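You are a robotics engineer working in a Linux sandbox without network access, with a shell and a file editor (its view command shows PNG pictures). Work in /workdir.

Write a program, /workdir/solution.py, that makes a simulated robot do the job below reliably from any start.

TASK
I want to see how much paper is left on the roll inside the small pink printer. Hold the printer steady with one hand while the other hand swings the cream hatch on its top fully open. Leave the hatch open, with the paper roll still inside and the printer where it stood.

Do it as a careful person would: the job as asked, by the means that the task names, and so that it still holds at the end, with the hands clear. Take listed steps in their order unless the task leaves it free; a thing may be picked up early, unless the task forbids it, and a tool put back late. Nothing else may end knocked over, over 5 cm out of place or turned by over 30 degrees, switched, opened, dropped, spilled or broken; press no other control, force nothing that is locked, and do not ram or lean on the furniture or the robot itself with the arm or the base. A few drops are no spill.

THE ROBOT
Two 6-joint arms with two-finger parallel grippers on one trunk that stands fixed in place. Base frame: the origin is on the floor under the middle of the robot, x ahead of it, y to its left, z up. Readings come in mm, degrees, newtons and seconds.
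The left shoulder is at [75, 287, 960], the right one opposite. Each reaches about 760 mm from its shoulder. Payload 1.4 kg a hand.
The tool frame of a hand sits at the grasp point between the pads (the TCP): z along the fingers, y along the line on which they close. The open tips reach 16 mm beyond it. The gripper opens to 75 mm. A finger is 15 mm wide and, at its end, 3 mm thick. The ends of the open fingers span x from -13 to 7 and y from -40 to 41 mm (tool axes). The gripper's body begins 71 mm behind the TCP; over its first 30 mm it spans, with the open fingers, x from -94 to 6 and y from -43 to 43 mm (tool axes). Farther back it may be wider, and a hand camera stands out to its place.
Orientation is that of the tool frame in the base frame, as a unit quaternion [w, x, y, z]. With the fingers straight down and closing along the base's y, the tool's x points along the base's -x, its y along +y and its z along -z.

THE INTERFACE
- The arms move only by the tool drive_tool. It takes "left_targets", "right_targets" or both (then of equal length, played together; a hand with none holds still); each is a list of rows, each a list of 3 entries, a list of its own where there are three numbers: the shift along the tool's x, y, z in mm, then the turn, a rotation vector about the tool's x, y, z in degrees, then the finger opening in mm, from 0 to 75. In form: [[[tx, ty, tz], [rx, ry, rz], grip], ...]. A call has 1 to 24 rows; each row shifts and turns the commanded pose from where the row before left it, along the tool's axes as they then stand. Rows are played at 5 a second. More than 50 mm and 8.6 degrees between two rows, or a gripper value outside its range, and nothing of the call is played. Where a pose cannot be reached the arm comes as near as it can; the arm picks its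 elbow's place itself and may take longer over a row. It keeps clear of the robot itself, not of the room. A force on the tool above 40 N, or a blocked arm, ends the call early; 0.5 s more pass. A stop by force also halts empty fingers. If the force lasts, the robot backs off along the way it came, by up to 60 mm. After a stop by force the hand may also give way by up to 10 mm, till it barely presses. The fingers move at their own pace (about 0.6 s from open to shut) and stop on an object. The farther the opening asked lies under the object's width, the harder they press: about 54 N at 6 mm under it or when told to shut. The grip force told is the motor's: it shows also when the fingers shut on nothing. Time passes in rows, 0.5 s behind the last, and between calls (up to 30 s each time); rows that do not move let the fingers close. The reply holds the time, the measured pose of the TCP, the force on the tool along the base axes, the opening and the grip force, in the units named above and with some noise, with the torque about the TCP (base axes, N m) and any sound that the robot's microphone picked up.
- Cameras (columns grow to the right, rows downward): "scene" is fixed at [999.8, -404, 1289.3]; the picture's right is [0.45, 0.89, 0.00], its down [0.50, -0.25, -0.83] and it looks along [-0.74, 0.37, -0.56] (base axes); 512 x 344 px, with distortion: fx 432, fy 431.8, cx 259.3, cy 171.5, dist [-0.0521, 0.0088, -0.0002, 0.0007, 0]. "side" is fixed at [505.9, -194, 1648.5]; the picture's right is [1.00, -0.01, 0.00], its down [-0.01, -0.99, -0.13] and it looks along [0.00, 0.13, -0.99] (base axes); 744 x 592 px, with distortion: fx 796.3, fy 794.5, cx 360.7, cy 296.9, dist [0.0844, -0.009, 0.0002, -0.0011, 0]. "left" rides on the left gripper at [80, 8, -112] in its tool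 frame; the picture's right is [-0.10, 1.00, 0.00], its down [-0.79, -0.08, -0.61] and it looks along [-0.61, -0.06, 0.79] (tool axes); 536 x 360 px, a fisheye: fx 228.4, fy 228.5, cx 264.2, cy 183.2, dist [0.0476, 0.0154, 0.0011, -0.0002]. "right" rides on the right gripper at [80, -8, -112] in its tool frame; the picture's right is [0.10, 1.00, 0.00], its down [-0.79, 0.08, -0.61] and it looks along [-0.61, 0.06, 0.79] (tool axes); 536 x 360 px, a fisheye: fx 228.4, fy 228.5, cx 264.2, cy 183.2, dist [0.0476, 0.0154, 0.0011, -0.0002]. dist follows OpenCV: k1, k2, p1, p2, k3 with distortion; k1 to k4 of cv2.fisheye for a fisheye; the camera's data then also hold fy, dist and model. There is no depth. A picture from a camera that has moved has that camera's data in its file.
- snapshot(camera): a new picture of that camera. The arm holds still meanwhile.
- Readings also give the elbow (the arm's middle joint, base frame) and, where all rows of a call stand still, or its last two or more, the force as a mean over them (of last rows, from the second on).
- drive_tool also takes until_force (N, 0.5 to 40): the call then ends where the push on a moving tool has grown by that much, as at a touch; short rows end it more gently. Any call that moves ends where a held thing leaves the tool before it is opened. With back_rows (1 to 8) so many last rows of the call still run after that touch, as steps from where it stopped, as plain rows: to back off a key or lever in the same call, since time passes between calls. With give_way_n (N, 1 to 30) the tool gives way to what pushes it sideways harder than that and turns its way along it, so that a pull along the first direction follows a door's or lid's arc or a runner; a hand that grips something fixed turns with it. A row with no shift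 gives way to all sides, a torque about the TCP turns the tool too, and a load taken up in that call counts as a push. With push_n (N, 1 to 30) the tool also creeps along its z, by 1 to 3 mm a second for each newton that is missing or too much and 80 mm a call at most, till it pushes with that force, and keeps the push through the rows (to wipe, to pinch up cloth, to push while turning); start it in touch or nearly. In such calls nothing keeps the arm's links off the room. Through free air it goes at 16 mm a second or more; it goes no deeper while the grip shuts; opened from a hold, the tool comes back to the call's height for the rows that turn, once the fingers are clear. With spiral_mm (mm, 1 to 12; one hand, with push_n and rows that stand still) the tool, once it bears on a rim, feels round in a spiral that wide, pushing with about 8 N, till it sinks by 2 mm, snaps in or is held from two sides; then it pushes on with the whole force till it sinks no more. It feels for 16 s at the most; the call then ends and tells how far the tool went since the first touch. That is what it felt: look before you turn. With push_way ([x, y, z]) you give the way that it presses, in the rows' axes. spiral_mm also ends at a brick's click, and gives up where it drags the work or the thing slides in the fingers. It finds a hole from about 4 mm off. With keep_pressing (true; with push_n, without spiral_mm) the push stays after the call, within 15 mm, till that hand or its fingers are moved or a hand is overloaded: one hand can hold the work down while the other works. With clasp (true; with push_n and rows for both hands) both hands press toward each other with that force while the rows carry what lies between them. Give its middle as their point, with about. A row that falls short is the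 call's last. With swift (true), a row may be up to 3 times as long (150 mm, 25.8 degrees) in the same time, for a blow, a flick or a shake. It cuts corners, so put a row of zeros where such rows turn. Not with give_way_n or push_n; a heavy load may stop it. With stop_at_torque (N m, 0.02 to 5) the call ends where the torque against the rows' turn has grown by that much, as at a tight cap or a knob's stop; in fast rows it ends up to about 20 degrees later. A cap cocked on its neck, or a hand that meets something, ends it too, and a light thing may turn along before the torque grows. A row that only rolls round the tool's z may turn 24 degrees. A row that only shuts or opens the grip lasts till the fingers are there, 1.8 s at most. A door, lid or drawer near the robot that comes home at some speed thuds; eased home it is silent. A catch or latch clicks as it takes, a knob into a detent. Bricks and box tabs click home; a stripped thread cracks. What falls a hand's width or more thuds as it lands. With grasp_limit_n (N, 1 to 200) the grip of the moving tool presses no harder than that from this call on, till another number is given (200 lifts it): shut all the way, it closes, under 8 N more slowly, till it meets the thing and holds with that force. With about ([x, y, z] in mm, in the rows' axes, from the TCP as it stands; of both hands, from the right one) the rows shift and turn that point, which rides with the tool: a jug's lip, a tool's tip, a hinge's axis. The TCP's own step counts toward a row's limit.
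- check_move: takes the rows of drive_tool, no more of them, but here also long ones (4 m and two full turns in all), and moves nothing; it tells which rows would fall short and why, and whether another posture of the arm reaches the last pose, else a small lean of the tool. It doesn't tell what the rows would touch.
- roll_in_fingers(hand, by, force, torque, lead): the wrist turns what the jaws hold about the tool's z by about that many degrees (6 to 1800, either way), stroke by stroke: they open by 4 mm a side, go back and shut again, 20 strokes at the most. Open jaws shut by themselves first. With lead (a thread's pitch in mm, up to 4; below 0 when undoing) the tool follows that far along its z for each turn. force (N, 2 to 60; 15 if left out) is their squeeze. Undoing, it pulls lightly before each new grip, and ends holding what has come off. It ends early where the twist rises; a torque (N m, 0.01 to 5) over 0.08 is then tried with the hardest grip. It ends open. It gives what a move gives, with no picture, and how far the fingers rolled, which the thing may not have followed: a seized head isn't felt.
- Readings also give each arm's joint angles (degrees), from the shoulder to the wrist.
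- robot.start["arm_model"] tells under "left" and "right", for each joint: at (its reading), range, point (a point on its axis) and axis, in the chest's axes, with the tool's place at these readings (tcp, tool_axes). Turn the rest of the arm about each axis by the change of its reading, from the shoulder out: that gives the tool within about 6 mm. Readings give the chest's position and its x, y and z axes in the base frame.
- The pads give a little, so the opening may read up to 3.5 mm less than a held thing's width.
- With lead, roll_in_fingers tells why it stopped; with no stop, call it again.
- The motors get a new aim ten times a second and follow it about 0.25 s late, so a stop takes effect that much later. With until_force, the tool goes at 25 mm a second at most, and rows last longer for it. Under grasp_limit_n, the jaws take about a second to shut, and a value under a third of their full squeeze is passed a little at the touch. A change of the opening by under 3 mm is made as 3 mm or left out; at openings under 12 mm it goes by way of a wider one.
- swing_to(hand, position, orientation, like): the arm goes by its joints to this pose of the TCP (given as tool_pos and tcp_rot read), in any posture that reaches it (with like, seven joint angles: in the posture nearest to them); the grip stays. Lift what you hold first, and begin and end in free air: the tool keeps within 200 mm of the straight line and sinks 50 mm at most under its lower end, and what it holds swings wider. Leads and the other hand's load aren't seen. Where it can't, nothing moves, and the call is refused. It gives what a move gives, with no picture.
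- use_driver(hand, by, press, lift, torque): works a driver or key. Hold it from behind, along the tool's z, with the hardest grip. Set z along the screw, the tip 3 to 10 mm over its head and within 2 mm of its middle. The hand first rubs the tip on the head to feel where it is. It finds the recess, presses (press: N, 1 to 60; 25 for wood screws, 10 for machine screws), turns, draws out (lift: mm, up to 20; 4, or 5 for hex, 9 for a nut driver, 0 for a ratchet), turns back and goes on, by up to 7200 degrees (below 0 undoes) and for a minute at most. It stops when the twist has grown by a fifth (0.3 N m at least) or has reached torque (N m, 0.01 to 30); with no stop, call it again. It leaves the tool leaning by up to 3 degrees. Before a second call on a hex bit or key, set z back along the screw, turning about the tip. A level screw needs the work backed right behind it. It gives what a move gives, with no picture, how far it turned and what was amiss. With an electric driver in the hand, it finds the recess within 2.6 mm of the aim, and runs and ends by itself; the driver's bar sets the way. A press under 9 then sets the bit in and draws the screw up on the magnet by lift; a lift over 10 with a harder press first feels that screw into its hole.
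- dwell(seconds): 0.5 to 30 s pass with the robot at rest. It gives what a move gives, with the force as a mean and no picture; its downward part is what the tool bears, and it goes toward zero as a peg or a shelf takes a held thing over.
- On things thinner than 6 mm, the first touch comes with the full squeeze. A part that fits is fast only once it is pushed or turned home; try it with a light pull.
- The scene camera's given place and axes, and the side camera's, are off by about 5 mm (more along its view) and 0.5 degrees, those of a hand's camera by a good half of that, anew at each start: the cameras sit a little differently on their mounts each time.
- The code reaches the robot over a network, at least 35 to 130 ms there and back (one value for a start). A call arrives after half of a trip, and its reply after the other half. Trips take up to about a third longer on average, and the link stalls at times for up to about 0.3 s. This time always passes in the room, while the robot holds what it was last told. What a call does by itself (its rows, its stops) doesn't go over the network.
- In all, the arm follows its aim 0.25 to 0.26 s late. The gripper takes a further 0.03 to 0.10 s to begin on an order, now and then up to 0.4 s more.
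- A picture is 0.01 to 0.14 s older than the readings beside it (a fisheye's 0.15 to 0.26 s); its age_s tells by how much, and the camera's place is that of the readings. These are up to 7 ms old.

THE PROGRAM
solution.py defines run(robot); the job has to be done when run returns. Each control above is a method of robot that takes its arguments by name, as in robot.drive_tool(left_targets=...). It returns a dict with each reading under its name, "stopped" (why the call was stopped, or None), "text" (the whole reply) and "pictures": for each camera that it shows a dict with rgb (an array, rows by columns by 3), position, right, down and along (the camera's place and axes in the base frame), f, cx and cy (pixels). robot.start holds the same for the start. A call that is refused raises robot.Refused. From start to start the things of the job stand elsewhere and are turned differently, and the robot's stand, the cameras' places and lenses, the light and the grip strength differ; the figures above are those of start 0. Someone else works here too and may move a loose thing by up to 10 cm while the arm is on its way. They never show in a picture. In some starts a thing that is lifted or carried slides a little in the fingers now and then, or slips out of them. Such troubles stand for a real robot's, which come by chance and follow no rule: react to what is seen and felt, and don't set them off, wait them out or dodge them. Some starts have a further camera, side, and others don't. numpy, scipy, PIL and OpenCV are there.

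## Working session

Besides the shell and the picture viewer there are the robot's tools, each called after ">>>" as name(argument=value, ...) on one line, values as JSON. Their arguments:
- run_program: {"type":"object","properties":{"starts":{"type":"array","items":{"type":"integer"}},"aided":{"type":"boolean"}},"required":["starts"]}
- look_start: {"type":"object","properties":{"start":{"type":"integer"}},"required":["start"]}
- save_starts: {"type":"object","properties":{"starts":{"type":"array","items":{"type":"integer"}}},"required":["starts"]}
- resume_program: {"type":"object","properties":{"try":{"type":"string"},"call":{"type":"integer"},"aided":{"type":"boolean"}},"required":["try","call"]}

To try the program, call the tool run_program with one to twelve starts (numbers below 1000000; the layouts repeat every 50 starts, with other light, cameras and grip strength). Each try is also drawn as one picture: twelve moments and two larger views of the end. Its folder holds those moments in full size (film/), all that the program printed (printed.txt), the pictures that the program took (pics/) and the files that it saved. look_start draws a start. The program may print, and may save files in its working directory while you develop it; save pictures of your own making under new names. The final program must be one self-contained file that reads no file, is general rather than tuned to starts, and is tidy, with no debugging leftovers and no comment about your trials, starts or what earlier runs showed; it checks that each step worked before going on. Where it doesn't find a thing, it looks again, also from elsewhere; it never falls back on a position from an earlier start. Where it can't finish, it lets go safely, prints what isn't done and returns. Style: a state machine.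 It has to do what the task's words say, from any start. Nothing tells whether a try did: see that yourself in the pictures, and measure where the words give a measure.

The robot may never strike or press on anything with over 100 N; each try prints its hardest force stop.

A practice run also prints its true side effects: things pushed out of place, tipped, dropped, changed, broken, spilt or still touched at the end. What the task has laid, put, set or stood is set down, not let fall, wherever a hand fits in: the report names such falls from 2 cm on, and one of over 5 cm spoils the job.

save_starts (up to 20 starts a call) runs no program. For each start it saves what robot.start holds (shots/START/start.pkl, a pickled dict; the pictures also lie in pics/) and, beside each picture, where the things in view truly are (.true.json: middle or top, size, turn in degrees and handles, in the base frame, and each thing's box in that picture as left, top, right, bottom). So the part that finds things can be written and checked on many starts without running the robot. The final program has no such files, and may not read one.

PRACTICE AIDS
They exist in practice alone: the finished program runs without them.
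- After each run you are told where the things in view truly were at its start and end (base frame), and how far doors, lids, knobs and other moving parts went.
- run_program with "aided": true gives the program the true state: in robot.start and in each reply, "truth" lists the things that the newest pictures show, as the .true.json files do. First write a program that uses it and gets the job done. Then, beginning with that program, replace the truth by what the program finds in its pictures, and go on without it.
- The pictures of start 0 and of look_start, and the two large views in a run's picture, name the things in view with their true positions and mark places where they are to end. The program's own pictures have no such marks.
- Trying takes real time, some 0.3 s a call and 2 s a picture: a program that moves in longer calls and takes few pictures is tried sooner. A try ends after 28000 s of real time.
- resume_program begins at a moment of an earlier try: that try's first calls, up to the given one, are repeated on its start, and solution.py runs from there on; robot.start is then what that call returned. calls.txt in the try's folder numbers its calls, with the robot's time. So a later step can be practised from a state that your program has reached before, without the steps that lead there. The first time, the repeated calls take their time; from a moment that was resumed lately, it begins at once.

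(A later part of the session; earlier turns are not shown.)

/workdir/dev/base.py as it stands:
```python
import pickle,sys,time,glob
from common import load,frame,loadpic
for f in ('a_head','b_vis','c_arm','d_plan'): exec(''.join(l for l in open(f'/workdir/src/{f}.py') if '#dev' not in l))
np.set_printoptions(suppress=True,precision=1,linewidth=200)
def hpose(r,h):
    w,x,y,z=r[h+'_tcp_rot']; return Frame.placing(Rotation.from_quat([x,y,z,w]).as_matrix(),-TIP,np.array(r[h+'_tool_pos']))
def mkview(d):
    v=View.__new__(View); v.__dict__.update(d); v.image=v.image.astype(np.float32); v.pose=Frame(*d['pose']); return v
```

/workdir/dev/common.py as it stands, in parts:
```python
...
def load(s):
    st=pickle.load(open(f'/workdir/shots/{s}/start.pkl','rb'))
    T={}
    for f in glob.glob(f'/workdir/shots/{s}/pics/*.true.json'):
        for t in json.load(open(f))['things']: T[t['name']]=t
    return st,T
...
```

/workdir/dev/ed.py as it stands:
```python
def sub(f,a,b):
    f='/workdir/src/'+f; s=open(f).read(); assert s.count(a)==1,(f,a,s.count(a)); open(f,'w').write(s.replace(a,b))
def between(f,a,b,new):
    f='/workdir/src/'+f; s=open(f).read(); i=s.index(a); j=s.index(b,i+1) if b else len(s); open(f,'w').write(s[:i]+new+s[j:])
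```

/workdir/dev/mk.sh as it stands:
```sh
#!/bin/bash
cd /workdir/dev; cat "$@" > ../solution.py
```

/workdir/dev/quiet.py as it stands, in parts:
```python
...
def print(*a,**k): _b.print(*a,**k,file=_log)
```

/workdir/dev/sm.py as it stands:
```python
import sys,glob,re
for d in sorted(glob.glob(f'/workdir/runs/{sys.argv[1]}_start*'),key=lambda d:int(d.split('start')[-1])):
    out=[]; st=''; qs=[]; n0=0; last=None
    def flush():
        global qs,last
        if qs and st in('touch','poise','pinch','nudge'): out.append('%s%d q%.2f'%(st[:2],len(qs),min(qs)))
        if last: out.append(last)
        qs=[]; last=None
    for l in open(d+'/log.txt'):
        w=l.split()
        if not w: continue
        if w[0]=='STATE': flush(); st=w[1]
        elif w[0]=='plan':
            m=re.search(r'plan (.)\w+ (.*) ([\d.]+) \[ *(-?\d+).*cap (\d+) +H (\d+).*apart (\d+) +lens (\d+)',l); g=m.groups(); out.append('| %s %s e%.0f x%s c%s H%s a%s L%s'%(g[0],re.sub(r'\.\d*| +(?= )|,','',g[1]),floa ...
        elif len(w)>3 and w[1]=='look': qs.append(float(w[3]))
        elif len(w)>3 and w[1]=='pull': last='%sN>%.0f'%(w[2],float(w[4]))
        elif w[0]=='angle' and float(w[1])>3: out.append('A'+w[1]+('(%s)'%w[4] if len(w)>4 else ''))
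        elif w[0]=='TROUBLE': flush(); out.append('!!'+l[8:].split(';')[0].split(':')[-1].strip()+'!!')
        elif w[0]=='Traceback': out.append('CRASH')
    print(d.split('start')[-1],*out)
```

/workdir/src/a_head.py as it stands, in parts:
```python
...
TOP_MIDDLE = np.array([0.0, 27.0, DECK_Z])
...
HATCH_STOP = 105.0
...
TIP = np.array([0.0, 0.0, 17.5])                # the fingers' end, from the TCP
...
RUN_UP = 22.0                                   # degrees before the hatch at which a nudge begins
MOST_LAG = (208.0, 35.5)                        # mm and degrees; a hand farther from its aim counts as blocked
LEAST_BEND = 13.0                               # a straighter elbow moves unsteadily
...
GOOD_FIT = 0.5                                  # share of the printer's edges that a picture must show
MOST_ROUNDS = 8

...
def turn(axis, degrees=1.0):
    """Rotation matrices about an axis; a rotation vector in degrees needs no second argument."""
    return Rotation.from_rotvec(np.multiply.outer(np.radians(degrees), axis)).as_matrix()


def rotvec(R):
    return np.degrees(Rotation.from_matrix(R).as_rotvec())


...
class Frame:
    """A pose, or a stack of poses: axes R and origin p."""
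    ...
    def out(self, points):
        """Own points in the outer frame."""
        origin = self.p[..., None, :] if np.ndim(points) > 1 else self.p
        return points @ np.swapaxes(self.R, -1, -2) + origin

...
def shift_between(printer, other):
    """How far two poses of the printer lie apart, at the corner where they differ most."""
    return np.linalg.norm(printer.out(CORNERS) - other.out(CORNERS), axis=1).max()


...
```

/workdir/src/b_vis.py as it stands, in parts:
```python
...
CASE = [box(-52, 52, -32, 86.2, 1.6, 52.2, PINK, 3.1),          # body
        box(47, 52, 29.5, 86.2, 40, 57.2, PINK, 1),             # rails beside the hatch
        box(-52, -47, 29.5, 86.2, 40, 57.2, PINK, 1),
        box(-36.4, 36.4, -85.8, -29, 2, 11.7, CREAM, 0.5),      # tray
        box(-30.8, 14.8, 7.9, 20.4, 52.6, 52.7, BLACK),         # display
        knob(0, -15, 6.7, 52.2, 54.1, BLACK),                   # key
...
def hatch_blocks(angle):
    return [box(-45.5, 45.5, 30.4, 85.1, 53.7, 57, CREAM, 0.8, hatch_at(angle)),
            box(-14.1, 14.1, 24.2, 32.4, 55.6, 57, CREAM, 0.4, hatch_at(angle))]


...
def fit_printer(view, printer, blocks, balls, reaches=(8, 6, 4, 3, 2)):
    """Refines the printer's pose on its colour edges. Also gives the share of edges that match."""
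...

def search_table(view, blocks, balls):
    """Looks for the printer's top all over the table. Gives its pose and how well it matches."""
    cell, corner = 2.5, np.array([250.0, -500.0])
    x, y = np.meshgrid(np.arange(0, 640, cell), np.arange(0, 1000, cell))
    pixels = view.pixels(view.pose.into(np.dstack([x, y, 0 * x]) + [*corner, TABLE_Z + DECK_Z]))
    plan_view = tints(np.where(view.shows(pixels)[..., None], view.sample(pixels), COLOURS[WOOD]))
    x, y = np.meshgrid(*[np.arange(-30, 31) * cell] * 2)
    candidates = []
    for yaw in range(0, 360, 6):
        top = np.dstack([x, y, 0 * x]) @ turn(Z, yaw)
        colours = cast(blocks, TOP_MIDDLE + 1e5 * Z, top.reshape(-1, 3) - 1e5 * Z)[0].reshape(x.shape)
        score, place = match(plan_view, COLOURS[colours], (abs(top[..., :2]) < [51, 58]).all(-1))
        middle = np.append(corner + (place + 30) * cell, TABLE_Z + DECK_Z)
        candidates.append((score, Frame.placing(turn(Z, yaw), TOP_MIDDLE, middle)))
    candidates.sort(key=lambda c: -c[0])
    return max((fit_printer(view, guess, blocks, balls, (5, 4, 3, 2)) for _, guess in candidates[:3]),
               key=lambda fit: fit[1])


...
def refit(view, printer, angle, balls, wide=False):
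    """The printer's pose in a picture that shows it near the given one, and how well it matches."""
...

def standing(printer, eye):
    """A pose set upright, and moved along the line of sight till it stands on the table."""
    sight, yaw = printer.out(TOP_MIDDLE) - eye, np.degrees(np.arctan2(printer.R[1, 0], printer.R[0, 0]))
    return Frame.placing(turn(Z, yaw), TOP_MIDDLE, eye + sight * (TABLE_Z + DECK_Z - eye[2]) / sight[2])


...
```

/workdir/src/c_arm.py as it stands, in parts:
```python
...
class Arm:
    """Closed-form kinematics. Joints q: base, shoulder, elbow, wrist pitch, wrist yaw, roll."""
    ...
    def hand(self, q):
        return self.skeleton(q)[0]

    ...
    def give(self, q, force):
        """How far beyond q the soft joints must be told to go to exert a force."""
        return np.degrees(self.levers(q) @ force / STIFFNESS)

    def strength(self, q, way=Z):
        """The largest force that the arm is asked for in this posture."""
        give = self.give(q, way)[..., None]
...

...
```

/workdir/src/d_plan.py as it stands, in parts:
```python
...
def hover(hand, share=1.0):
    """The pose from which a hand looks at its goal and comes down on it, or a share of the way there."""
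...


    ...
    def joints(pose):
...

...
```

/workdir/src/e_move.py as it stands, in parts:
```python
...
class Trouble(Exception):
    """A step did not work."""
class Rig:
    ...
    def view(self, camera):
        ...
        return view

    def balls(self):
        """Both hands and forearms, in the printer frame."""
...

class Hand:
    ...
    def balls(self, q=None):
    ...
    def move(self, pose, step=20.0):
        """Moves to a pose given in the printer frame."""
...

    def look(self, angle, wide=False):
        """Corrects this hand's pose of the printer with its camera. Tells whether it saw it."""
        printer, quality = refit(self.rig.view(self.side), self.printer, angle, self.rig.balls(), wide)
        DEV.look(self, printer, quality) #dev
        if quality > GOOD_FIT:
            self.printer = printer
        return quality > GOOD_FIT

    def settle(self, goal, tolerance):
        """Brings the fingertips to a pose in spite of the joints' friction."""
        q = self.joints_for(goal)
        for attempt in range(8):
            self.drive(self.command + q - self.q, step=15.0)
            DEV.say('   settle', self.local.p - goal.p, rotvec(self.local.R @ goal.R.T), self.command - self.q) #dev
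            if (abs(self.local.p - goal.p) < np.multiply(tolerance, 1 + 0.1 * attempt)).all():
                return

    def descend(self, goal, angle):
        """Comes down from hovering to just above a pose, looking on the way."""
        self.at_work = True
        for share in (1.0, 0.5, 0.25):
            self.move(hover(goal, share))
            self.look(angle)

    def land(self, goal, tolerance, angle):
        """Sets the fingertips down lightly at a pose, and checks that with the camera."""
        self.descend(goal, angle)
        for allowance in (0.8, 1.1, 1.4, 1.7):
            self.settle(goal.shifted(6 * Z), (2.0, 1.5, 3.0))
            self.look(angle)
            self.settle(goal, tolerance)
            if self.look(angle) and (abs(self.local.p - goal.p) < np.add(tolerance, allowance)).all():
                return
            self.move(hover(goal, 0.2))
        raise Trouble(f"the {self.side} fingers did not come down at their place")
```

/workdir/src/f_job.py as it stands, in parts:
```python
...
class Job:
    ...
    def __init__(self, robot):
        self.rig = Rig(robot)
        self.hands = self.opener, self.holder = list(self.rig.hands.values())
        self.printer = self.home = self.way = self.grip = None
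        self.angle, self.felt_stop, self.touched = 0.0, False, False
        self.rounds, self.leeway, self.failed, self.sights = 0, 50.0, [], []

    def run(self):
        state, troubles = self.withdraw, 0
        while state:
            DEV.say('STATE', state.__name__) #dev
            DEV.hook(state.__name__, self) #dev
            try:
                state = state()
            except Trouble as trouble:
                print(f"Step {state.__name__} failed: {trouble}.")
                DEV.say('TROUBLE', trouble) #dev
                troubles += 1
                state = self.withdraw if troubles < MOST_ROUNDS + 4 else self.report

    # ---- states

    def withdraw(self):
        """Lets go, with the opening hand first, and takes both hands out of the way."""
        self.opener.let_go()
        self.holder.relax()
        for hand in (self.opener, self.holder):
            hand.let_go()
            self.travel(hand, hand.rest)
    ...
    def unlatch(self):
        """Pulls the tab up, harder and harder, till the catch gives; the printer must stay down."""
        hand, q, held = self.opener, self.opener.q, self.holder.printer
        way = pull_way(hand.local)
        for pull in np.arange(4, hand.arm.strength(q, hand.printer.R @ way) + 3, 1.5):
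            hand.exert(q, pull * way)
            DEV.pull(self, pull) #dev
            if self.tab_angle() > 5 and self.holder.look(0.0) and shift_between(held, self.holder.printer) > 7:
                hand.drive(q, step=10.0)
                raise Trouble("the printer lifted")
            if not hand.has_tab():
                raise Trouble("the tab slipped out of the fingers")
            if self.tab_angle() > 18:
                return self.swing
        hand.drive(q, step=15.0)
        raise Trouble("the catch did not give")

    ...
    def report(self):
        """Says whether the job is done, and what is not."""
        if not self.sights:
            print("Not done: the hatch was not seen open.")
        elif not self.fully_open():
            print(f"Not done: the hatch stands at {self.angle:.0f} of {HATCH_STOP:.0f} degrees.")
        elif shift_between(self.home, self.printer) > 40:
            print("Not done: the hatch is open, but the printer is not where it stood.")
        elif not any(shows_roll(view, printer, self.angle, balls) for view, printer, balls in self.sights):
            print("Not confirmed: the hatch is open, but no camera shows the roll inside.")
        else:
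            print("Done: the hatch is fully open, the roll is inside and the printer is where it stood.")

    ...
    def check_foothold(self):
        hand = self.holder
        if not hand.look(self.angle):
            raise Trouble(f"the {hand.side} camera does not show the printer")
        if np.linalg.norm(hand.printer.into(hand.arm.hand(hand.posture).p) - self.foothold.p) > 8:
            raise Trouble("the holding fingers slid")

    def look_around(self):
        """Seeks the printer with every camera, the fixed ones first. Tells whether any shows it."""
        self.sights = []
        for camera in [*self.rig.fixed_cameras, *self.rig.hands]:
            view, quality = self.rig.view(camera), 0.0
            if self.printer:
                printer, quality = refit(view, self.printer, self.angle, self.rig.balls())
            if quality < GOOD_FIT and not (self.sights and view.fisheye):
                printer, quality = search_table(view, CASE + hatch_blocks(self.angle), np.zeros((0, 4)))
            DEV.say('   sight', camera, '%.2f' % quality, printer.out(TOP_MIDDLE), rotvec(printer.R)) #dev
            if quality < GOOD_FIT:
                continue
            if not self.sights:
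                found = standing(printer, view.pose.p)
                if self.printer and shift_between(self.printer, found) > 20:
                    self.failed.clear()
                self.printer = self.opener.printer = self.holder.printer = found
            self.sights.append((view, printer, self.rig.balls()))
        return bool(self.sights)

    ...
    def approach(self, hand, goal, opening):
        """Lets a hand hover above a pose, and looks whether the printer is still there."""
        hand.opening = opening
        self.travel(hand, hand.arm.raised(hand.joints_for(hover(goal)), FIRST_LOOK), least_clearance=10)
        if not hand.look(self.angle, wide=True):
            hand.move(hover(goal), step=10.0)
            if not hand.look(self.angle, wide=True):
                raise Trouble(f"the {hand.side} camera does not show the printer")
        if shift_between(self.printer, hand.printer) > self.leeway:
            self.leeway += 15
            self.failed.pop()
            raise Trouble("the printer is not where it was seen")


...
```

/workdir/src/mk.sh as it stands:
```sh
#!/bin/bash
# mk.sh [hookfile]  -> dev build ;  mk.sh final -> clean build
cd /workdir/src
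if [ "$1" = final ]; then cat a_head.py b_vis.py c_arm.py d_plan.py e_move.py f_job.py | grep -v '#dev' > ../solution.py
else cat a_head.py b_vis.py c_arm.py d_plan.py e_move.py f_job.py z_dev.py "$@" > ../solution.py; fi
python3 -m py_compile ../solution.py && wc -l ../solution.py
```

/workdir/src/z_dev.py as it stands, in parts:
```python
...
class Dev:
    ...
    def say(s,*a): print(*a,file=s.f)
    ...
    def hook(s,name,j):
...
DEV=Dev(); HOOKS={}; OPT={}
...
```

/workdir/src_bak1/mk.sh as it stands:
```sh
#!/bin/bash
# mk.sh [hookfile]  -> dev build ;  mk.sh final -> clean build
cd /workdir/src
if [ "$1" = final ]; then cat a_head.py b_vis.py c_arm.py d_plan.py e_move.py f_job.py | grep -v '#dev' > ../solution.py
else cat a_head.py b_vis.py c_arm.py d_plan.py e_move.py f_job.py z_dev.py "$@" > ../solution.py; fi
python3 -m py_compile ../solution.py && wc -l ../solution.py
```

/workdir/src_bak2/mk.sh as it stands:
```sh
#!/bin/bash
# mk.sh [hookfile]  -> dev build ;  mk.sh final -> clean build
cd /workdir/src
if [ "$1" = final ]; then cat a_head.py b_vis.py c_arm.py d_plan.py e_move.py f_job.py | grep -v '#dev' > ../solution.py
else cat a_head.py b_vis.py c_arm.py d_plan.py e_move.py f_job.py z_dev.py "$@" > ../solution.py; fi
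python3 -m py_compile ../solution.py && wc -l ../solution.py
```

```bash
cd /workdir; for f in runs/01[4-9]_start*/log.txt; do awk -v f=${f:5:11} '$2=="look" && $4<0.58 {print f,$0}' $f; done | tr -s ' ' | grep -v 015_start1/ | head -40; cat runs/01[4-9]_start*/log.txt | grep -c ' look '
```

```text
014_start1/ #28 look l 0.54 d [-1.4 -1.2 -0.7] 1 toe [ 1.8 27.7 56.8]
014_start1/ #39 look l 0.53 d [-0.2 -0.4 1.2] 0 toe [-0.5 27.8 52.4]
014_start1/ #46 look l 0.54 d [-3.1 -1.4 1.3] 0 toe [ 3.6 26.2 52.5]
014_start1/ #49 look l 0.52 d [-0.5 -0.5 -0.4] 0 toe [ 2.5 26.1 52.5]
014_start1/ #55 look r 0.53 d [-0.7 -0.3 -0.6] 2 toe [36.9 21.1 54.4]
014_start1/ #57 look r 0.52 d [ 0.1 -0.1 0. ] 0 toe [36.8 21.1 54.3]
014_start1/ #59 look r 0.50 d [-0. 0. 0.] 0 toe [36.9 21.1 54.3]
014_start1/ #62 look r 0.48 d [0.6 0.2 0.9] 2 toe [36.2 21.1 54.5]
016_start1/ #25 look l 0.44 d [ 2.5 -1.5 -1.1] 1 toe [-3.3 20.2 76.4]
016_start1/ #28 look l 0.47 d [ 1.2 -1.1 1. ] 1 toe [-1.9 29.3 58.8]
016_start1/ #46 look l 0.49 d [-0.8 -0.5 -1.9] 2 toe [ 2.1 26.6 56.2]
016_start1/ #53 look l 0.44 d [-0. -1.6 -2.4] 1 toe [ 0.7 28.3 55.4]
016_start16 #58 look l 0.41 d [0.1 0.2 1.6] 2 toe [24.2 8.7 52.5]
016_start33 #49 look r 0.47 d [ 0.2 -0.1 1.3] 2 toe [-35.9 17.5 52.8]
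016_start9/ #26 look r 0.56 d [-0.7 0.4 -0.5] 0 toe [-0.7 24.7 58. ]
016_start9/ #31 look r 0.43 d [-0.4 -0.2 0.1] 0 toe [ 2.1 26.5 52.4]
016_start9/ #41 look l 0.56 d [-0. -0. 0.1] 0 toe [-33. 6.9 53.3]
017_start13 #46 look l 0.54 d [ 0.6 -0.3 0.1] 1 toe [18.8 10.1 53.2]
017_start13 #49 look l 0.56 d [ 0.6 -0.1 0.7] 2 toe [18.5 10.6 53.2]
017_start13 #52 look l 0.56 d [0.1 0. 0.1] 0 toe [18.4 10.6 53.2]
017_start13 #55 look l 0.57 d [-0.3 -0.1 -0.3] 1 toe [18.7 10.6 53.3]
017_start13 #58 look l 0.55 d [-3.9 -2.2 -0.1] 2 toe [22.1 12. 53.1]
017_start6/ #51 look r 0.56 d [-1.1 0.7 0.6] 0 toe [ 2.8 26.2 55. ]
017_start6/ #58 look r 0.56 d [ 0.6 -0.5 -0.6] 0 toe [-1.7 24.5 53.3]
017_start6/ #78 look l 0.57 d [ 0. -0.1 0.1] 0 toe [ 9. 4.9 53.7]
017_start6/ #81 look l 0.45 d [-0.1 -0.4 0.5] 1 toe [ 9. 5.3 53.3]
017_start66 #56 look r 0.41 d [-1.3 -0.4 1.4] 3 toe [-35. 12.7 53.7]
018_start0/ #47 look l 0.56 d [ 0.3 -0.1 -0.3] 1 toe [-32.1 9.7 53.7]
018_start0/ #50 look l 0.57 d [ 0. -0. 0.] 0 toe [-32.1 9.7 53.7]
018_start0/ #53 look l 0.57 d [ 0. -0.1 0.1] 0 toe [-32.1 9.7 53.7]
019_start20 #48 look r 0.56 d [ 0.2 -0.3 -0. ] 0 toe [-35.3 18.1 54.4]
019_start22 #17 look r 0.56 d [-0.9 -1. 1.2] 1 toe [-9.7 3.9 53.2]
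019_start22 #20 look r 0.56 d [-0.3 0.2 0.1] 0 toe [-9.6 4.1 53.2]
019_start22 #54 look r 0.53 d [ 0. -0.1 -0. ] 0 toe [-9.5 4.2 52.8]
019_start23 #53 look r 0.44 d [0. 0.1 0.1] 0 toe [24.7 11.7 53.5]
019_start25 #59 look r 0.51 d [0.8 0.2 0.8] 1 toe [36.4 20.7 55. ]
019_start8/ #30 look l 0.57 d [-0.1 -0. 0.1] 0 toe [18.1 5.9 53.7]
019_start8/ #65 look l 0.54 d [ 0.7 -0.6 0.5] 1 toe [17.7 6.5 53.3]
019_start8/ #68 look l 0.56 d [-0.1 -0. -0. ] 0 toe [17.7 6.5 53.3]
786
```

```bash
cd /workdir/dev; cat > /tmp/e1.py <<'EOF'
from ed import *
sub('a_head.py','''MOST_ROUNDS = 8''','''FAIR_FIT = 0.35                                 # the same, to confirm a pose that is already known
MOST_ROUNDS = 8''')
between('e_move.py','    def look(self','    def settle','''    def sees(self, angle, wide=False):
        """Corrects this hand's pose of the printer with its camera. Tells whether it saw it."""
        printer, quality = refit(self.rig.view(self.side), self.printer, angle, self.rig.balls(), wide)
        DEV.look(self, printer, quality) #dev
        if quality < (FAIR_FIT if shift_between(printer, self.printer) < 8 and not wide else GOOD_FIT):
            return False
        self.printer = printer
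        return True

    def look(self, angle):
        """The same, where the hand must not go on without seeing the printer."""
        if not (self.sees(angle) or self.sees(angle, wide=True)):
            raise Trouble(f"the {self.side} camera does not show the printer")

''')
sub('e_move.py','''            if self.look(angle) and (abs(''','''            self.look(angle)
            if (abs(''')
sub('f_job.py','self.holder.look(0.0) and','self.holder.sees(0.0) and')
sub('f_job.py','''        if not hand.look(self.angle):
            raise Trouble(f"the {hand.side} camera does not show the printer")
        if np.linalg''','''        hand.look(self.angle)
        if np.linalg''')
sub('f_job.py','''        if not hand.look(self.angle, wide=True):
            hand.move(hover(goal), step=10.0)
            if not hand.look(self.angle, wide=True):
                raise Trouble(f"the {hand.side} camera does not show the printer")
''','''        if not hand.sees(self.angle, wide=True):
            hand.move(hover(goal), step=10.0)
            hand.look(self.angle)
''')
between('f_job.py','            view, quality = self.rig.view(camera), 0.0','            if not self.sights:\n                found','''            view = self.rig.view(camera)
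            printer = find_printer(view, self.printer, self.angle, self.rig.balls(), not (self.sights and view.fisheye))
            if printer is None:
                continue
''')
sub('b_vis.py','''def search_table(view, blocks, balls):''','''def search_table(view, blocks):''')
sub('b_vis.py','fit_printer(view, guess, blocks, balls, (5, 4, 3, 2))','fit_printer(view, guess, blocks, np.zeros((0, 4)), (5, 4, 3, 2))')
sub('b_vis.py','''def standing(printer''','''def find_printer(view, last, angle, balls, everywhere):
    """Seeks the printer where it last was and then, if asked, everywhere; the hatch may have moved."""
    searches = [lambda a: refit(view, last, a, balls)] if last else []
    if everywhere:
        searches.append(lambda a: search_table(view, CASE + hatch_blocks(a)))
    for search, trial in product(searches, dict.fromkeys([angle, 0, 45, 70, HATCH_STOP])):
        printer, quality = search(trial)
        if quality > GOOD_FIT:
            DEV.say('   sight', view.size, searches.index(search), trial, '%.2f' % quality, printer.out(TOP_MIDDLE), rotvec(printer.R)) #dev
            return printer
    return None


def standing(printer''')
EOF
PYTHONPATH=. python3 /tmp/e1.py; cat > t3.py <<'EOF'
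from base import *
import os
k=int(sys.argv[1])
for d in sorted(glob.glob('/workdir/runs/01[689]_start*'))[k::2]:
    L=pickle.load(open(d+'/log.pkl','rb')); V=L['views']
    for i,v in enumerate(V):
        if v['cam']=='scene' and i>3 and i+2<len(V) and V[i+2]['n']==v['n']+2 and V[i+1]['cam'] in('side','left') and V[i+2]['cam']!='scene':
            lid=v['T']['thermal printer lid']['now']; out=[]; view=mkview(v['view']); last=Frame(*v['printer'])
            for g in (last,None):
                t=time.time(); p=find_printer(view,g,0.0,v['balls'],True); out.append('%s %.0fs'%(p and int(shift_between(p,last)),time.time()-t))
            print(d[-11:],lid,*out,end=' | ')
EOF
(OMP_NUM_THREADS=1 python3 t3.py 0 > /tmp/p1.txt & OMP_NUM_THREADS=1 python3 t3.py 1 > /tmp/p2.txt; wait); cat /tmp/p1.txt /tmp/p2.txt
```

```text
/016_start1 55.2 4 0s 11 2s | /016_start1 105.0 0 0s 1 5s | 016_start16 105.0 1 0s 2 6s | 016_start33 105.0 4 0s 6 6s | /016_start4 105.0 4 0s 7 2s | /018_start0 105.0 2 0s 4 6s | 018_start17 60.8 6 0s 7 7s | 018_start17 105.0 4 0s 5 6s | 018_start21 105.0 6 0s 6 2s | 019_start14 52.4 4 0s 4 1s | 019_start14 105.0 3 0s 3 2s | 019_start20 105.0 5 0s 6 6s | 019_start23 105.0 13 0s 14 2s | /019_start7 105.0 2 0s 2 2s | 016_start15 -0.0 0 0s 0 2s | 016_start15 -0.0 0 0s 0 2s | 016_start15 35.9 0 0s 1 1s | 016_start15 35.6 1 0s 1 2s | 016_start15 104.9 2 0s 2 2s | 016_start27 -0.0 7 0s 1 2s | 016_start27 105.0 4 0s 2 7s | 016_start34 -0.0 1 0s 0 2s | 016_start34 105.0 3 0s 9 2s | /016_start9 80.3 3 0s 4 3s | /016_start9 105.0 0 0s 2 3s | 018_start15 88.3 8 0s 8 2s | 018_start15 105.0 8 0s 8 2s | /018_start2 -0.0 8 0s 7 2s | /018_start2 61.5 9 0s 9 3s | /018_start2 105.0 8 0s 8 6s | 018_start30 105.0 4 0s 5 1s | 019_start18 69.3 7 0s None 7s | 019_start18 105.0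 31 7s 31 6s | 019_start22 105.0 6 0s 8 6s | 019_start25 104.8 3 0s 3 6s | /019_start8 105.0 6 0s 6 6s | 
```

```bash
cd /workdir/src; cat > x5.py <<'EOF'

def _moved(j):
    if j.rounds: return
    g=np.random.default_rng(int(j.printer.p[0]*100)); a=g.uniform(0,6.28); d=g.uniform(40,100)*np.array([np.cos(a),np.sin(a),0]); r=g.uniform(-15,15)
    if j.printer.p[0]+d[0]>620: d[0]*=-1
    j.printer=j.opener.printer=j.holder.printer=Frame(turn(Z,r)@j.printer.R,j.printer.p+d); DEV.say('   fake',d,round(r))
HOOKS['choose']=_moved
EOF
./mk.sh x5.py
```

```text
1358 ../solution.py
```

>>> run_program(starts=[24,26,28,29,31,32], aided=true)

```text
start 24: the program ran to its end; ended at 100 s after 84 calls; force stops 0; side effects: none; picture: runs/020_start24/film.png
truly, at the start (base frame, mm): thermal printer middle [484.0, 30.0, 778.0], turned -81.0 degrees; thermal printer lid middle [541.0, 39.0, 805.0], turned to -0.0 degrees (shut 0.0, open 105.0); thermal printer design dial middle [467.0, 56.0, 807.0], turned to -0.0 degrees (shut -45.0, open 45.0); thermal printer power switch middle [471.0, 9.0, 805.0], slid to 0.0 (shut 0.0, open 10.0); print key middle [470.0, 28.0, 802.0], slid to -0.0 (shut 0.0, open 2.0)
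truly, at the end (base frame, mm): thermal printer middle [484.0, 30.0, 778.0], turned -81.0 degrees; thermal printer lid middle [578.0, 45.0, 831.0], turned to 105.0 degrees (shut 0.0, open 105.0); thermal printer design dial middle [467.0, 56.0, 807.0], turned to 0.0 degrees (shut -45.0, open 45.0); print key middle [470.0, 28.0, 802.0], slid to -0.0 (shut 0.0, open 2.0); thermal printer power switch middle [471.0, 9.0, 805.0], slid to 0.0 (shut 0.0, open 10.0); paper roll middle [537.0, 39.0, 779.0], turned -81.0 degrees
truly, parts that move: thermal printer lid turns from 0 (shut) to 105 (open) degrees: -0 at the start, -0 to 105 on the way, 105 at the end; thermal printer design dial turns from -45 (shut) to 45 (open) degrees: -0 at the start, -0 to -0 on the way, 0 at the end; thermal printer power switch slides from 0 (shut) to 10 (open) mm: 0 at the start, 0 to 0 on the way, 0 at the end; print key slides from 0 (shut) to 2 (open) mm: -0 at the start, -0 to -0 on the way, -0 at the end; october page turns from 0 (shut) to 178 (open) degrees: -0 at the start, -0 to -0 on the way, -0 at the end; blank page turns from 0 (shut) to 178 (open) degrees: -0 at the start, -0 to -0 on the way, -0 at the end
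Step touch failed: the printer is not where it was seen.
Done: the hatch is fully open, the roll is inside and the printer is where it stood.

start 26: the program ran to its end; ended at 100 s after 83 calls; force stops 0; side effects: none; picture: runs/020_start26/film.png
truly, at the start (base frame, mm): thermal printer middle [541.0, -76.0, 778.0], turned -101.0 degrees; thermal printer lid middle [596.0, -87.0, 805.0], turned to -0.0 degrees (shut 0.0, open 105.0); thermal printer power switch middle [520.0, -91.0, 805.0], slid to 0.0 (shut 0.0, open 10.0); print key middle [526.0, -73.0, 802.0], slid to -0.0 (shut 0.0, open 2.0); thermal printer design dial middle [533.0, -46.0, 807.0], turned to -0.0 degrees (shut -45.0, open 45.0)
truly, at the end (base frame, mm): thermal printer middle [541.0, -76.0, 778.0], turned -101.0 degrees; thermal printer lid middle [634.0, -94.0, 831.0], turned to 105.0 degrees (shut 0.0, open 105.0); thermal printer power switch middle [520.0, -91.0, 805.0], slid to 0.0 (shut 0.0, open 10.0); print key middle [526.0, -73.0, 802.0], slid to -0.0 (shut 0.0, open 2.0); thermal printer design dial middle [533.0, -46.0, 807.0], turned to -0.0 degrees (shut -45.0, open 45.0); paper roll middle [593.0, -86.0, 779.0], turned -101.0 degrees
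truly, parts that move: thermal printer lid turns from 0 (shut) to 105 (open) degrees: -0 at the start, -0 to 105 on the way, 105 at the end; thermal printer power switch slides from 0 (shut) to 10 (open) mm: 0 at the start, 0 to 0 on the way, 0 at the end; print key slides from 0 (shut) to 2 (open) mm: -0 at the start, -0 to -0 on the way, -0 at the end; thermal printer design dial turns from -45 (shut) to 45 (open) degrees: -0 at the start, -0 to -0 on the way, -0 at the end; october page turns from 0 (shut) to 178 (open) degrees: -0 at the start, -0 to -0 on the way, -0 at the end; tracker page turns from 0 (shut) to 124 (open) degrees: -0.3 at the start, -0.3 to -0.3 on the way, -0.3 at the end; tracker page fold turns from 0 (shut) to 60 (open) degrees: 0 at the start, 0 to 0 on the way, 0 at the end; blank page turns from 0 (shut) to 178 (open) degrees: -0 at the start, -0 to -0 on the way, -0 at the end
Step touch failed: the printer is not where it was seen.
Done: the hatch is fully open, the roll is inside and the printer is where it stood.

start 28: the program ran to its end; ended at 112 s after 97 calls; force stops 0; side effects: none; picture: runs/020_start28/film.png
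truly, at the start (base frame, mm): thermal printer middle [500.0, 14.0, 778.0], turned 63.0 degrees; thermal printer lid middle [449.0, 40.0, 805.0], turned to -0.0 degrees (shut 0.0, open 105.0); thermal printer design dial middle [499.0, -16.0, 807.0], turned to -0.0 degrees (shut -45.0, open 45.0); thermal printer power switch middle [524.0, 24.0, 805.0], slid to 0.0 (shut 0.0, open 10.0); print key middle [513.0, 8.0, 802.0], slid to -0.0 (shut 0.0, open 2.0)
truly, at the end (base frame, mm): thermal printer middle [500.0, 14.0, 778.0], turned 63.0 degrees; thermal printer lid middle [415.0, 57.0, 831.0], turned to 105.0 degrees (shut 0.0, open 105.0); paper roll middle [452.0, 39.0, 779.0], turned 63.0 degrees; thermal printer design dial middle [499.0, -16.0, 807.0], turned to 0.0 degrees (shut -45.0, open 45.0); thermal printer power switch middle [524.0, 24.0, 805.0], slid to 0.0 (shut 0.0, open 10.0); print key middle [513.0, 8.0, 802.0], slid to -0.0 (shut 0.0, open 2.0)
truly, parts that move: thermal printer lid turns from 0 (shut) to 105 (open) degrees: -0 at the start, -0 to 105 on the way, 105 at the end; thermal printer design dial turns from -45 (shut) to 45 (open) degrees: -0 at the start, -0 to -0 on the way, 0 at the end; thermal printer power switch slides from 0 (shut) to 10 (open) mm: 0 at the start, 0 to 0 on the way, 0 at the end; print key slides from 0 (shut) to 2 (open) mm: -0 at the start, -0 to -0 on the way, -0 at the end; october page turns from 0 (shut) to 178 (open) degrees: -0 at the start, -0 to -0 on the way, -0 at the end; blank page turns from 0 (shut) to 178 (open) degrees: -0 at the start, -0 to -0 on the way, -0 at the end
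Step touch failed: the right camera does not show the printer.
Done: the hatch is fully open, the roll is inside and the printer is where it stood.

start 29: the program ran to its end; ended at 109 s after 88 calls; force stops 0; side effects: none; picture: runs/020_start29/film.png
truly, at the start (base frame, mm): thermal printer middle [471.0, -26.0, 778.0], turned 77.0 degrees; thermal printer lid middle [416.0, -12.0, 805.0], turned to -0.0 degrees (shut 0.0, open 105.0); thermal printer design dial middle [477.0, -56.0, 807.0], turned to -0.0 degrees (shut -45.0, open 45.0); thermal printer power switch middle [492.0, -11.0, 805.0], slid to 0.0 (shut 0.0, open 10.0); print key middle [486.0, -29.0, 802.0], slid to -0.0 (shut 0.0, open 2.0)
truly, at the end (base frame, mm): thermal printer middle [471.0, -26.0, 778.0], turned 77.0 degrees; thermal printer lid middle [379.0, -3.0, 831.0], turned to 105.0 degrees (shut 0.0, open 105.0); thermal printer design dial middle [477.0, -56.0, 807.0], turned to 0.0 degrees (shut -45.0, open 45.0); print key middle [486.0, -29.0, 802.0], slid to -0.0 (shut 0.0, open 2.0); paper roll middle [419.0, -13.0, 779.0], turned 77.0 degrees; thermal printer power switch middle [492.0, -11.0, 805.0], slid to 0.0 (shut 0.0, open 10.0)
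truly, parts that move: thermal printer lid turns from 0 (shut) to 105 (open) degrees: -0 at the start, -0 to 105 on the way, 105 at the end; thermal printer design dial turns from -45 (shut) to 45 (open) degrees: -0 at the start, -0 to -0 on the way, 0 at the end; thermal printer power switch slides from 0 (shut) to 10 (open) mm: 0 at the start, 0 to 0 on the way, 0 at the end; print key slides from 0 (shut) to 2 (open) mm: -0 at the start, -0 to -0 on the way, -0 at the end; october page turns from 0 (shut) to 178 (open) degrees: -0 at the start, -0 to -0 on the way, -0 at the end; blank page turns from 0 (shut) to 178 (open) degrees: -0 at the start, -0 to -0 on the way, -0 at the end
Step touch failed: the printer is not where it was seen.
Done: the hatch is fully open, the roll is inside and the printer is where it stood.

start 31: the program ran to its end; ended at 155 s after 123 calls; force stops 0; side effects: none; picture: runs/020_start31/film.png
truly, at the start (base frame, mm): thermal printer middle [465.0, 5.0, 778.0], turned -167.0 degrees; thermal printer lid middle [477.0, -50.0, 805.0], turned to -0.0 degrees (shut 0.0, open 105.0); thermal printer power switch middle [442.0, 18.0, 805.0], slid to 0.0 (shut 0.0, open 10.0); print key middle [461.0, 20.0, 802.0], slid to -0.0 (shut 0.0, open 2.0); thermal printer design dial middle [489.0, 24.0, 807.0], turned to -0.0 degrees (shut -45.0, open 45.0)
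truly, at the end (base frame, mm): thermal printer middle [465.0, 5.0, 778.0], turned -167.0 degrees; thermal printer lid middle [486.0, -87.0, 831.0], turned to 105.0 degrees (shut 0.0, open 105.0); thermal printer power switch middle [443.0, 18.0, 805.0], slid to 0.0 (shut 0.0, open 10.0); print key middle [461.0, 20.0, 802.0], slid to -0.0 (shut 0.0, open 2.0); paper roll middle [477.0, -47.0, 779.0], turned -167.0 degrees; thermal printer design dial middle [489.0, 24.0, 807.0], turned to 0.0 degrees (shut -45.0, open 45.0)
truly, parts that move: thermal printer lid turns from 0 (shut) to 105 (open) degrees: -0 at the start, -0 to 105 on the way, 105 at the end; thermal printer power switch slides from 0 (shut) to 10 (open) mm: 0 at the start, 0 to 0 on the way, 0 at the end; print key slides from 0 (shut) to 2 (open) mm: -0 at the start, -0 to -0 on the way, -0 at the end; thermal printer design dial turns from -45 (shut) to 45 (open) degrees: -0 at the start, -0 to -0 on the way, 0 at the end; october page turns from 0 (shut) to 178 (open) degrees: -0 at the start, -0 to -0 on the way, -0 at the end; blank page turns from 0 (shut) to 178 (open) degrees: -0 at the start, -0 to -0 on the way, -0 at the end
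Step touch failed: the printer is not where it was seen.
Step unlatch failed: a move of the left arm ended early: stopped in row 2 (left hand): the held thing left the tool; the commanded pose is now the measured one.
Done: the hatch is fully open, the roll is inside and the printer is where it stood.

start 32: the program ran to its end; ended at 148 s after 115 calls; force stops 0; side effects: none; picture: runs/020_start32/film.png
truly, at the start (base frame, mm): thermal printer middle [434.0, 1.0, 778.0], turned -148.0 degrees; thermal printer lid middle [464.0, -48.0, 805.0], turned to -0.0 degrees (shut 0.0, open 105.0); thermal printer power switch middle [409.0, 5.0, 805.0], slid to 0.0 (shut 0.0, open 10.0); print key middle [426.0, 13.0, 802.0], slid to -0.0 (shut 0.0, open 2.0); thermal printer design dial middle [451.0, 27.0, 807.0], turned to -0.0 degrees (shut -45.0, open 45.0)
truly, at the end (base frame, mm): thermal printer middle [434.0, 1.0, 778.0], turned -148.0 degrees; thermal printer lid middle [484.0, -80.0, 831.0], turned to 105.0 degrees (shut 0.0, open 105.0); thermal printer design dial middle [451.0, 27.0, 807.0], turned to 0.0 degrees (shut -45.0, open 45.0); print key middle [426.0, 14.0, 802.0], slid to -0.0 (shut 0.0, open 2.0); thermal printer power switch middle [409.0, 5.0, 805.0], slid to 0.0 (shut 0.0, open 10.0); paper roll middle [463.0, -45.0, 779.0], turned -148.0 degrees
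truly, parts that move: thermal printer lid turns from 0 (shut) to 105 (open) degrees: -0 at the start, -0 to 105 on the way, 105 at the end; thermal printer power switch slides from 0 (shut) to 10 (open) mm: 0 at the start, 0 to 0 on the way, 0 at the end; print key slides from 0 (shut) to 2 (open) mm: -0 at the start, -0 to -0 on the way, -0 at the end; thermal printer design dial turns from -45 (shut) to 45 (open) degrees: -0 at the start, -0 to -0 on the way, 0 at the end; october page turns from 0 (shut) to 178 (open) degrees: -0 at the start, -0 to -0 on the way, -0 at the end; blank page turns from 0 (shut) to 178 (open) degrees: -0 at the start, -0 to -0 on the way, -0 at the end
Step touch failed: the printer is not where it was seen.
Step hold failed: a move of the right arm ended early: stopped in row 14 (right hand): the arm was blocked (hand on something outside); the commanded pose is now the measured one.
Done: the hatch is fully open, the roll is inside and the printer is where it stood.
```

```bash
cd /workdir; python3 dev/sm.py 020; for s in 24 26 28 29 31 32; do grep -e fake -e ' look ' runs/020_start$s/log.txt | head -3 | tr -s ' ' | tr -d '\n'; echo; done; grep -h '!!' runs/020*/log.txt | cut -c1-100
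```

```text
24 | l 90 (43 51) e105 x27 c20 H30 a6 L93 to1 q0.88 !!the printer is not where it was seen!! | l 90 (29 37) e105 x27 c20 H30 a7 L111 to6 q0.70 po1 q0.97 pi5 q0.83 19.0N>47 -9.0N>108 A105.0(105.0)
26 | r 90 (43 59) e105 x-36 c14 H20 a10 L94 to1 q0.88 !!the printer is not where it was seen!! | l 90 (43 69) e105 x27 c20 H29 a7 L94 to6 q0.65 po1 q0.88 pi5 q0.74 16.0N>47 -9.0N>107 A105.0(105.0)
28 | l -90 (29 29) e105 x-36 c14 H21 a9 L114 to3 q0.08 !!the right camera does not show the printer!! | l -90 (29 29) e105 x-39 c14 H29 a11 L122 to6 q0.83 po1 q0.89 pi5 q0.88 19.0N>25 -9.0N>112 A105.0(105.0)
29 | r -90 (36 36) e105 x27 c20 H30 a8 L94 to1 q0.79 !!the printer is not where it was seen!! | r -90 (29 29) e105 x27 c20 H30 a8 L90 to6 q0.75 po1 q0.94 pi5 q0.89 19.0N>32 -9.0N>112 A105.0(105.0)
31 | r -90 (36 36) e105 x27 c20 H29 a9 L104 to1 q0.90 !!the printer is not where it was seen!! | l 90 (36 44) e105 x30 c19 H30 a4 L114 to6 q0.91 po1 q0.98 pi5 q0.86 20.5N>4 !!the held thing left the tool!! A57.7(59.3) | r [ 33 154 30 -37] e105 x-39 c14 H30 a14 L114 to6 q0.79 po1 q0.88 nu3 q0.86 A105.0(105.0)
32 | r -90 (36 21) e105 x27 c20 H30 a8 L113 to1 q0.84 !!the printer is not where it was seen!! | l 90 (36 36) e105 x33 c17 H30 a6 L126 to6 q0.82 po1 q0.99 !!the arm was blocked (hand on something outside)!! | l 90 (29 37) e105 x33 c17 H30 a6 L134 to6 q0.84 po1 q0.99 pi5 q0.86 19.0N>40 -9.0N>106 A105.0(105.0)
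 fake [ 29.8 -28.3 0. ] 2 #8 look r 0.88 d [-40.8 -28.4 -1. ] 4 toe [ 91. 11.9 164.1] #15 look r 0.89 d [-8.8 -5.2 -2.8] 3 toe [ 56.9 -13.5 169.3]
 fake [51.7 -2. 0. ] 2 #8 look l 0.88 d [ 19.6 -62.9 10.3] 5 toe [-71.7 45.7 158. ] #15 look r 0.90 d [ 5.9 -6. 13.3] 5 toe [ 40.8 3.5 156.4]
 fake [-63. 16.3 0. ] -14 #8 look r 0.27 d [ 23.6 -70.4 -27.8] 15 toe [-72.9 19. 205.3] #10 look r 0.08 d [-5.9 30.9 43.7] 14 toe [-49.5 -26.4 98.9]
 fake [42.1 39.3 0. ] 9 #8 look l 0.79 d [-47.9 38.9 15. ] 11 toe [ 99.6 -5.6 159.3] #15 look l 0.93 d [-11. -2. 11.5] 2 toe [ 61.1 18.9 156. ]
 fake [-74.4 40. 0. ] -8 #8 look l 0.90 d [-76.2 30.6 -4.1] 9 toe [111.7 -61.4 166.9] #15 look r 0.92 d [ 6. -18.1 -5.4] 6 toe [ 51.4 20.4 170.3]
 fake [-61. -3.4 0. ] -8 #8 look l 0.84 d [-70.8 7.3 -9.6] 8 toe [113.6 -38.6 173.7] #15 look r 0.91 d [ -7. 15.6 -15. ] 6 toe [ 74.4 0.8 179.2]
   !! #64 ['stopped in row 2 (left hand): the held thing left the tool; the commanded pose is now th
   !! #31 ['stopped in row 14 (right hand): the arm was blocked (hand on something outside); the com
```

```bash
cd /workdir/dev; cat > t4.py <<'EOF'
from base import *
rows=[]
for d in sorted(glob.glob('/workdir/runs/01[89]_start*')+glob.glob('/workdir/runs/020_start*')):
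    L=pickle.load(open(d+'/log.pkl','rb')); R=dict(L['reads']); lines=open(d+'/log.txt').read().split('\n')
    st,_=load(int(d.split('start')[-1])); eff={'left':1,'right':1}; ang=0
    for i,l in enumerate(lines):
        if l.startswith('   angle'): ang=float(l.split()[1])
        if l=='STATE hold' and ang<6:
            w=lines[i+1].split(); n=int(w[0][1:]); h={'l':'left','r':'right'}[w[2]]; arm=Arm(st,h)
            a=max(k for k in R if k<n); q=arm.joints(hpose(R[a],h)); F=arm.strength(q)*eff[h]; c=arm.hand(q+arm.give(q,-F*Z)); p0=hpose(R[a],h); p=hpose(R[n+1],h)
            b=bool(R[n+1]['stopped']); eff[h]*=0.9 if b else 1
            rows.append((int(np.linalg.norm(c.out(-TIP)-p0.out(-TIP))),round(np.linalg.norm(rotvec(c.R@p0.R.T)),1),int(np.linalg.norm(c.out(-TIP)-p.out(-TIP))),round(np.linalg.norm(rotvec(c.R@p.R.T)),1),int(F),abs(arm.give(q,F*Z)).max().round(),b,d[-11:]))
for r in sorted(rows,key=lambda r:-r[1])[:9]: print(*r)
print()
for r in sorted(rows,key=lambda r:-r[2])[:4]: print(*r)
print([r for r in rows if r[6]])
EOF
python3 t4.py
```

```text
197 36.0 183 32.5 29 21.0 False 019_start23
189 36.0 175 33.9 28 22.0 False 019_start25
194 36.0 179 33.6 28 20.0 False 020_start28
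191 36.0 174 32.5 29 22.0 False 020_start29
178 35.9 165 33.6 25 25.0 False 019_start14
178 35.9 176 37.5 30 20.0 True 020_start32
187 35.8 175 33.5 23 25.0 False 018_start21
192 35.8 179 33.3 27 20.0 False /019_start7
192 35.6 177 33.4 21 24.0 False /018_start2

205 33.0 190 31.2 26 17.0 False 018_start17
199 31.7 186 29.7 20 19.0 False /018_start0
202 35.2 186 32.6 27 19.0 False 019_start20
200 35.2 184 32.5 30 20.0 False 020_start24
[(178, np.float64(35.9), 176, np.float64(37.5), 30, np.float64(20.0), True, '020_start32')]
```

```bash
cd /workdir/dev; cat > /tmp/e1.py <<'EOF'
from ed import *
sub('a_head.py','(208.0, 35.5)','(208.0, 34.5)')
sub('a_head.py','''MOST_ROUNDS = 8''','''LEEWAY = 50.0                                   # how far a hand's readings may misplace the printer
MOST_ROUNDS = 8''')
between('f_job.py','        state, troubles = self.withdraw, 0','    # ---- states','''        state, setbacks = self.withdraw, 0
        while state:
            DEV.say('STATE', state.__name__) #dev
            DEV.hook(state.__name__, self) #dev
            try:
                state = state()
            except Trouble as trouble:
                print(f"Step {state.__name__} failed: {trouble}.")
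                DEV.say('TROUBLE', trouble) #dev
                setbacks += state in (self.withdraw, self.survey)
                state = self.withdraw if setbacks < MOST_ROUNDS else self.report

''')
sub('f_job.py','= 0, 50.0, [], []','= 0, LEEWAY, [], []')
sub('f_job.py','self.failed.clear()','self.failed, self.leeway = [], LEEWAY')
EOF
PYTHONPATH=. python3 /tmp/e1.py
cat > /tmp/pl.sh <<'EOF'
cd /workdir/dev; export OMP_NUM_THREADS=1
for A in $@; do A=$A python3 tplan.py $(seq 0 34) $(seq 100 109) > /tmp/pl_$A.txt 2>&1; done
EOF
(bash /tmp/pl.sh 0 55 98 & bash /tmp/pl.sh 30 85; wait); for A in 0 30 55 85 98; do echo $A $(wc -l < /tmp/pl_$A.txt) $(grep -e None -e Error /tmp/pl_$A.txt); grep -o 'tr-*[0-9]* cr-[0-9]* [0-9]*' /tmp/pl_$A.txt | tr '\n' ';'; echo; done
```

```text
Still running in the background as job /tmp/bash_jobs.1000/9fbdd00c339d (pid 6779).
```

```bash
cat /tmp/bash_jobs.1000/9fbdd00c339d/stdout /tmp/bash_jobs.1000/9fbdd00c339d/stderr; cd /workdir/src; ./mk.sh final; cd ..; grep -n -e DEV -e OPT -e truth solution.py; awk 'length>120{print FILENAME":"FNR": "length}' solution.py; python3 -m pyflakes solution.py 2>&1 | head; python3 - <<'EOF'
import re,ast
s=open('/workdir/solution.py').read(); t=ast.parse(s)
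names={n.name for n in ast.walk(t) if isinstance(n,(ast.FunctionDef,ast.ClassDef))}|{x.id for n in t.body if isinstance(n,ast.Assign) for x in ast.walk(n.targets[0]) if isinstance(x,ast.Name)}
print([n for n in names if len(re.findall(r'\b'+n+r'\b',s))<2])
for f in ast.walk(t):
    if isinstance(f,ast.FunctionDef):
        st={x.id for x in ast.walk(f) if isinstance(x,ast.Name) and isinstance(x.ctx,ast.Store)}|{a.arg for a in f.args.args}; ld={x.id for x in ast.walk(f) if isinstance(x,ast.Name) and isinstance(x.ctx,ast.Load)}
        if st-ld-{'_','self'}: print(f.name,st-ld)
EOF
```

```text
0 45

30 45

55 45

85 45
tr45 cr-108 1;tr42 cr-3 6;tr50 cr-99 9;tr75 cr-138 102;
98 45
tr58 cr-34 1;tr46 cr-81 2;tr54 cr-35 9;tr59 cr-51 22;
1274 ../solution.py
python3.13: No module named pyflakes
['__getitem__', '__matmul__']
```

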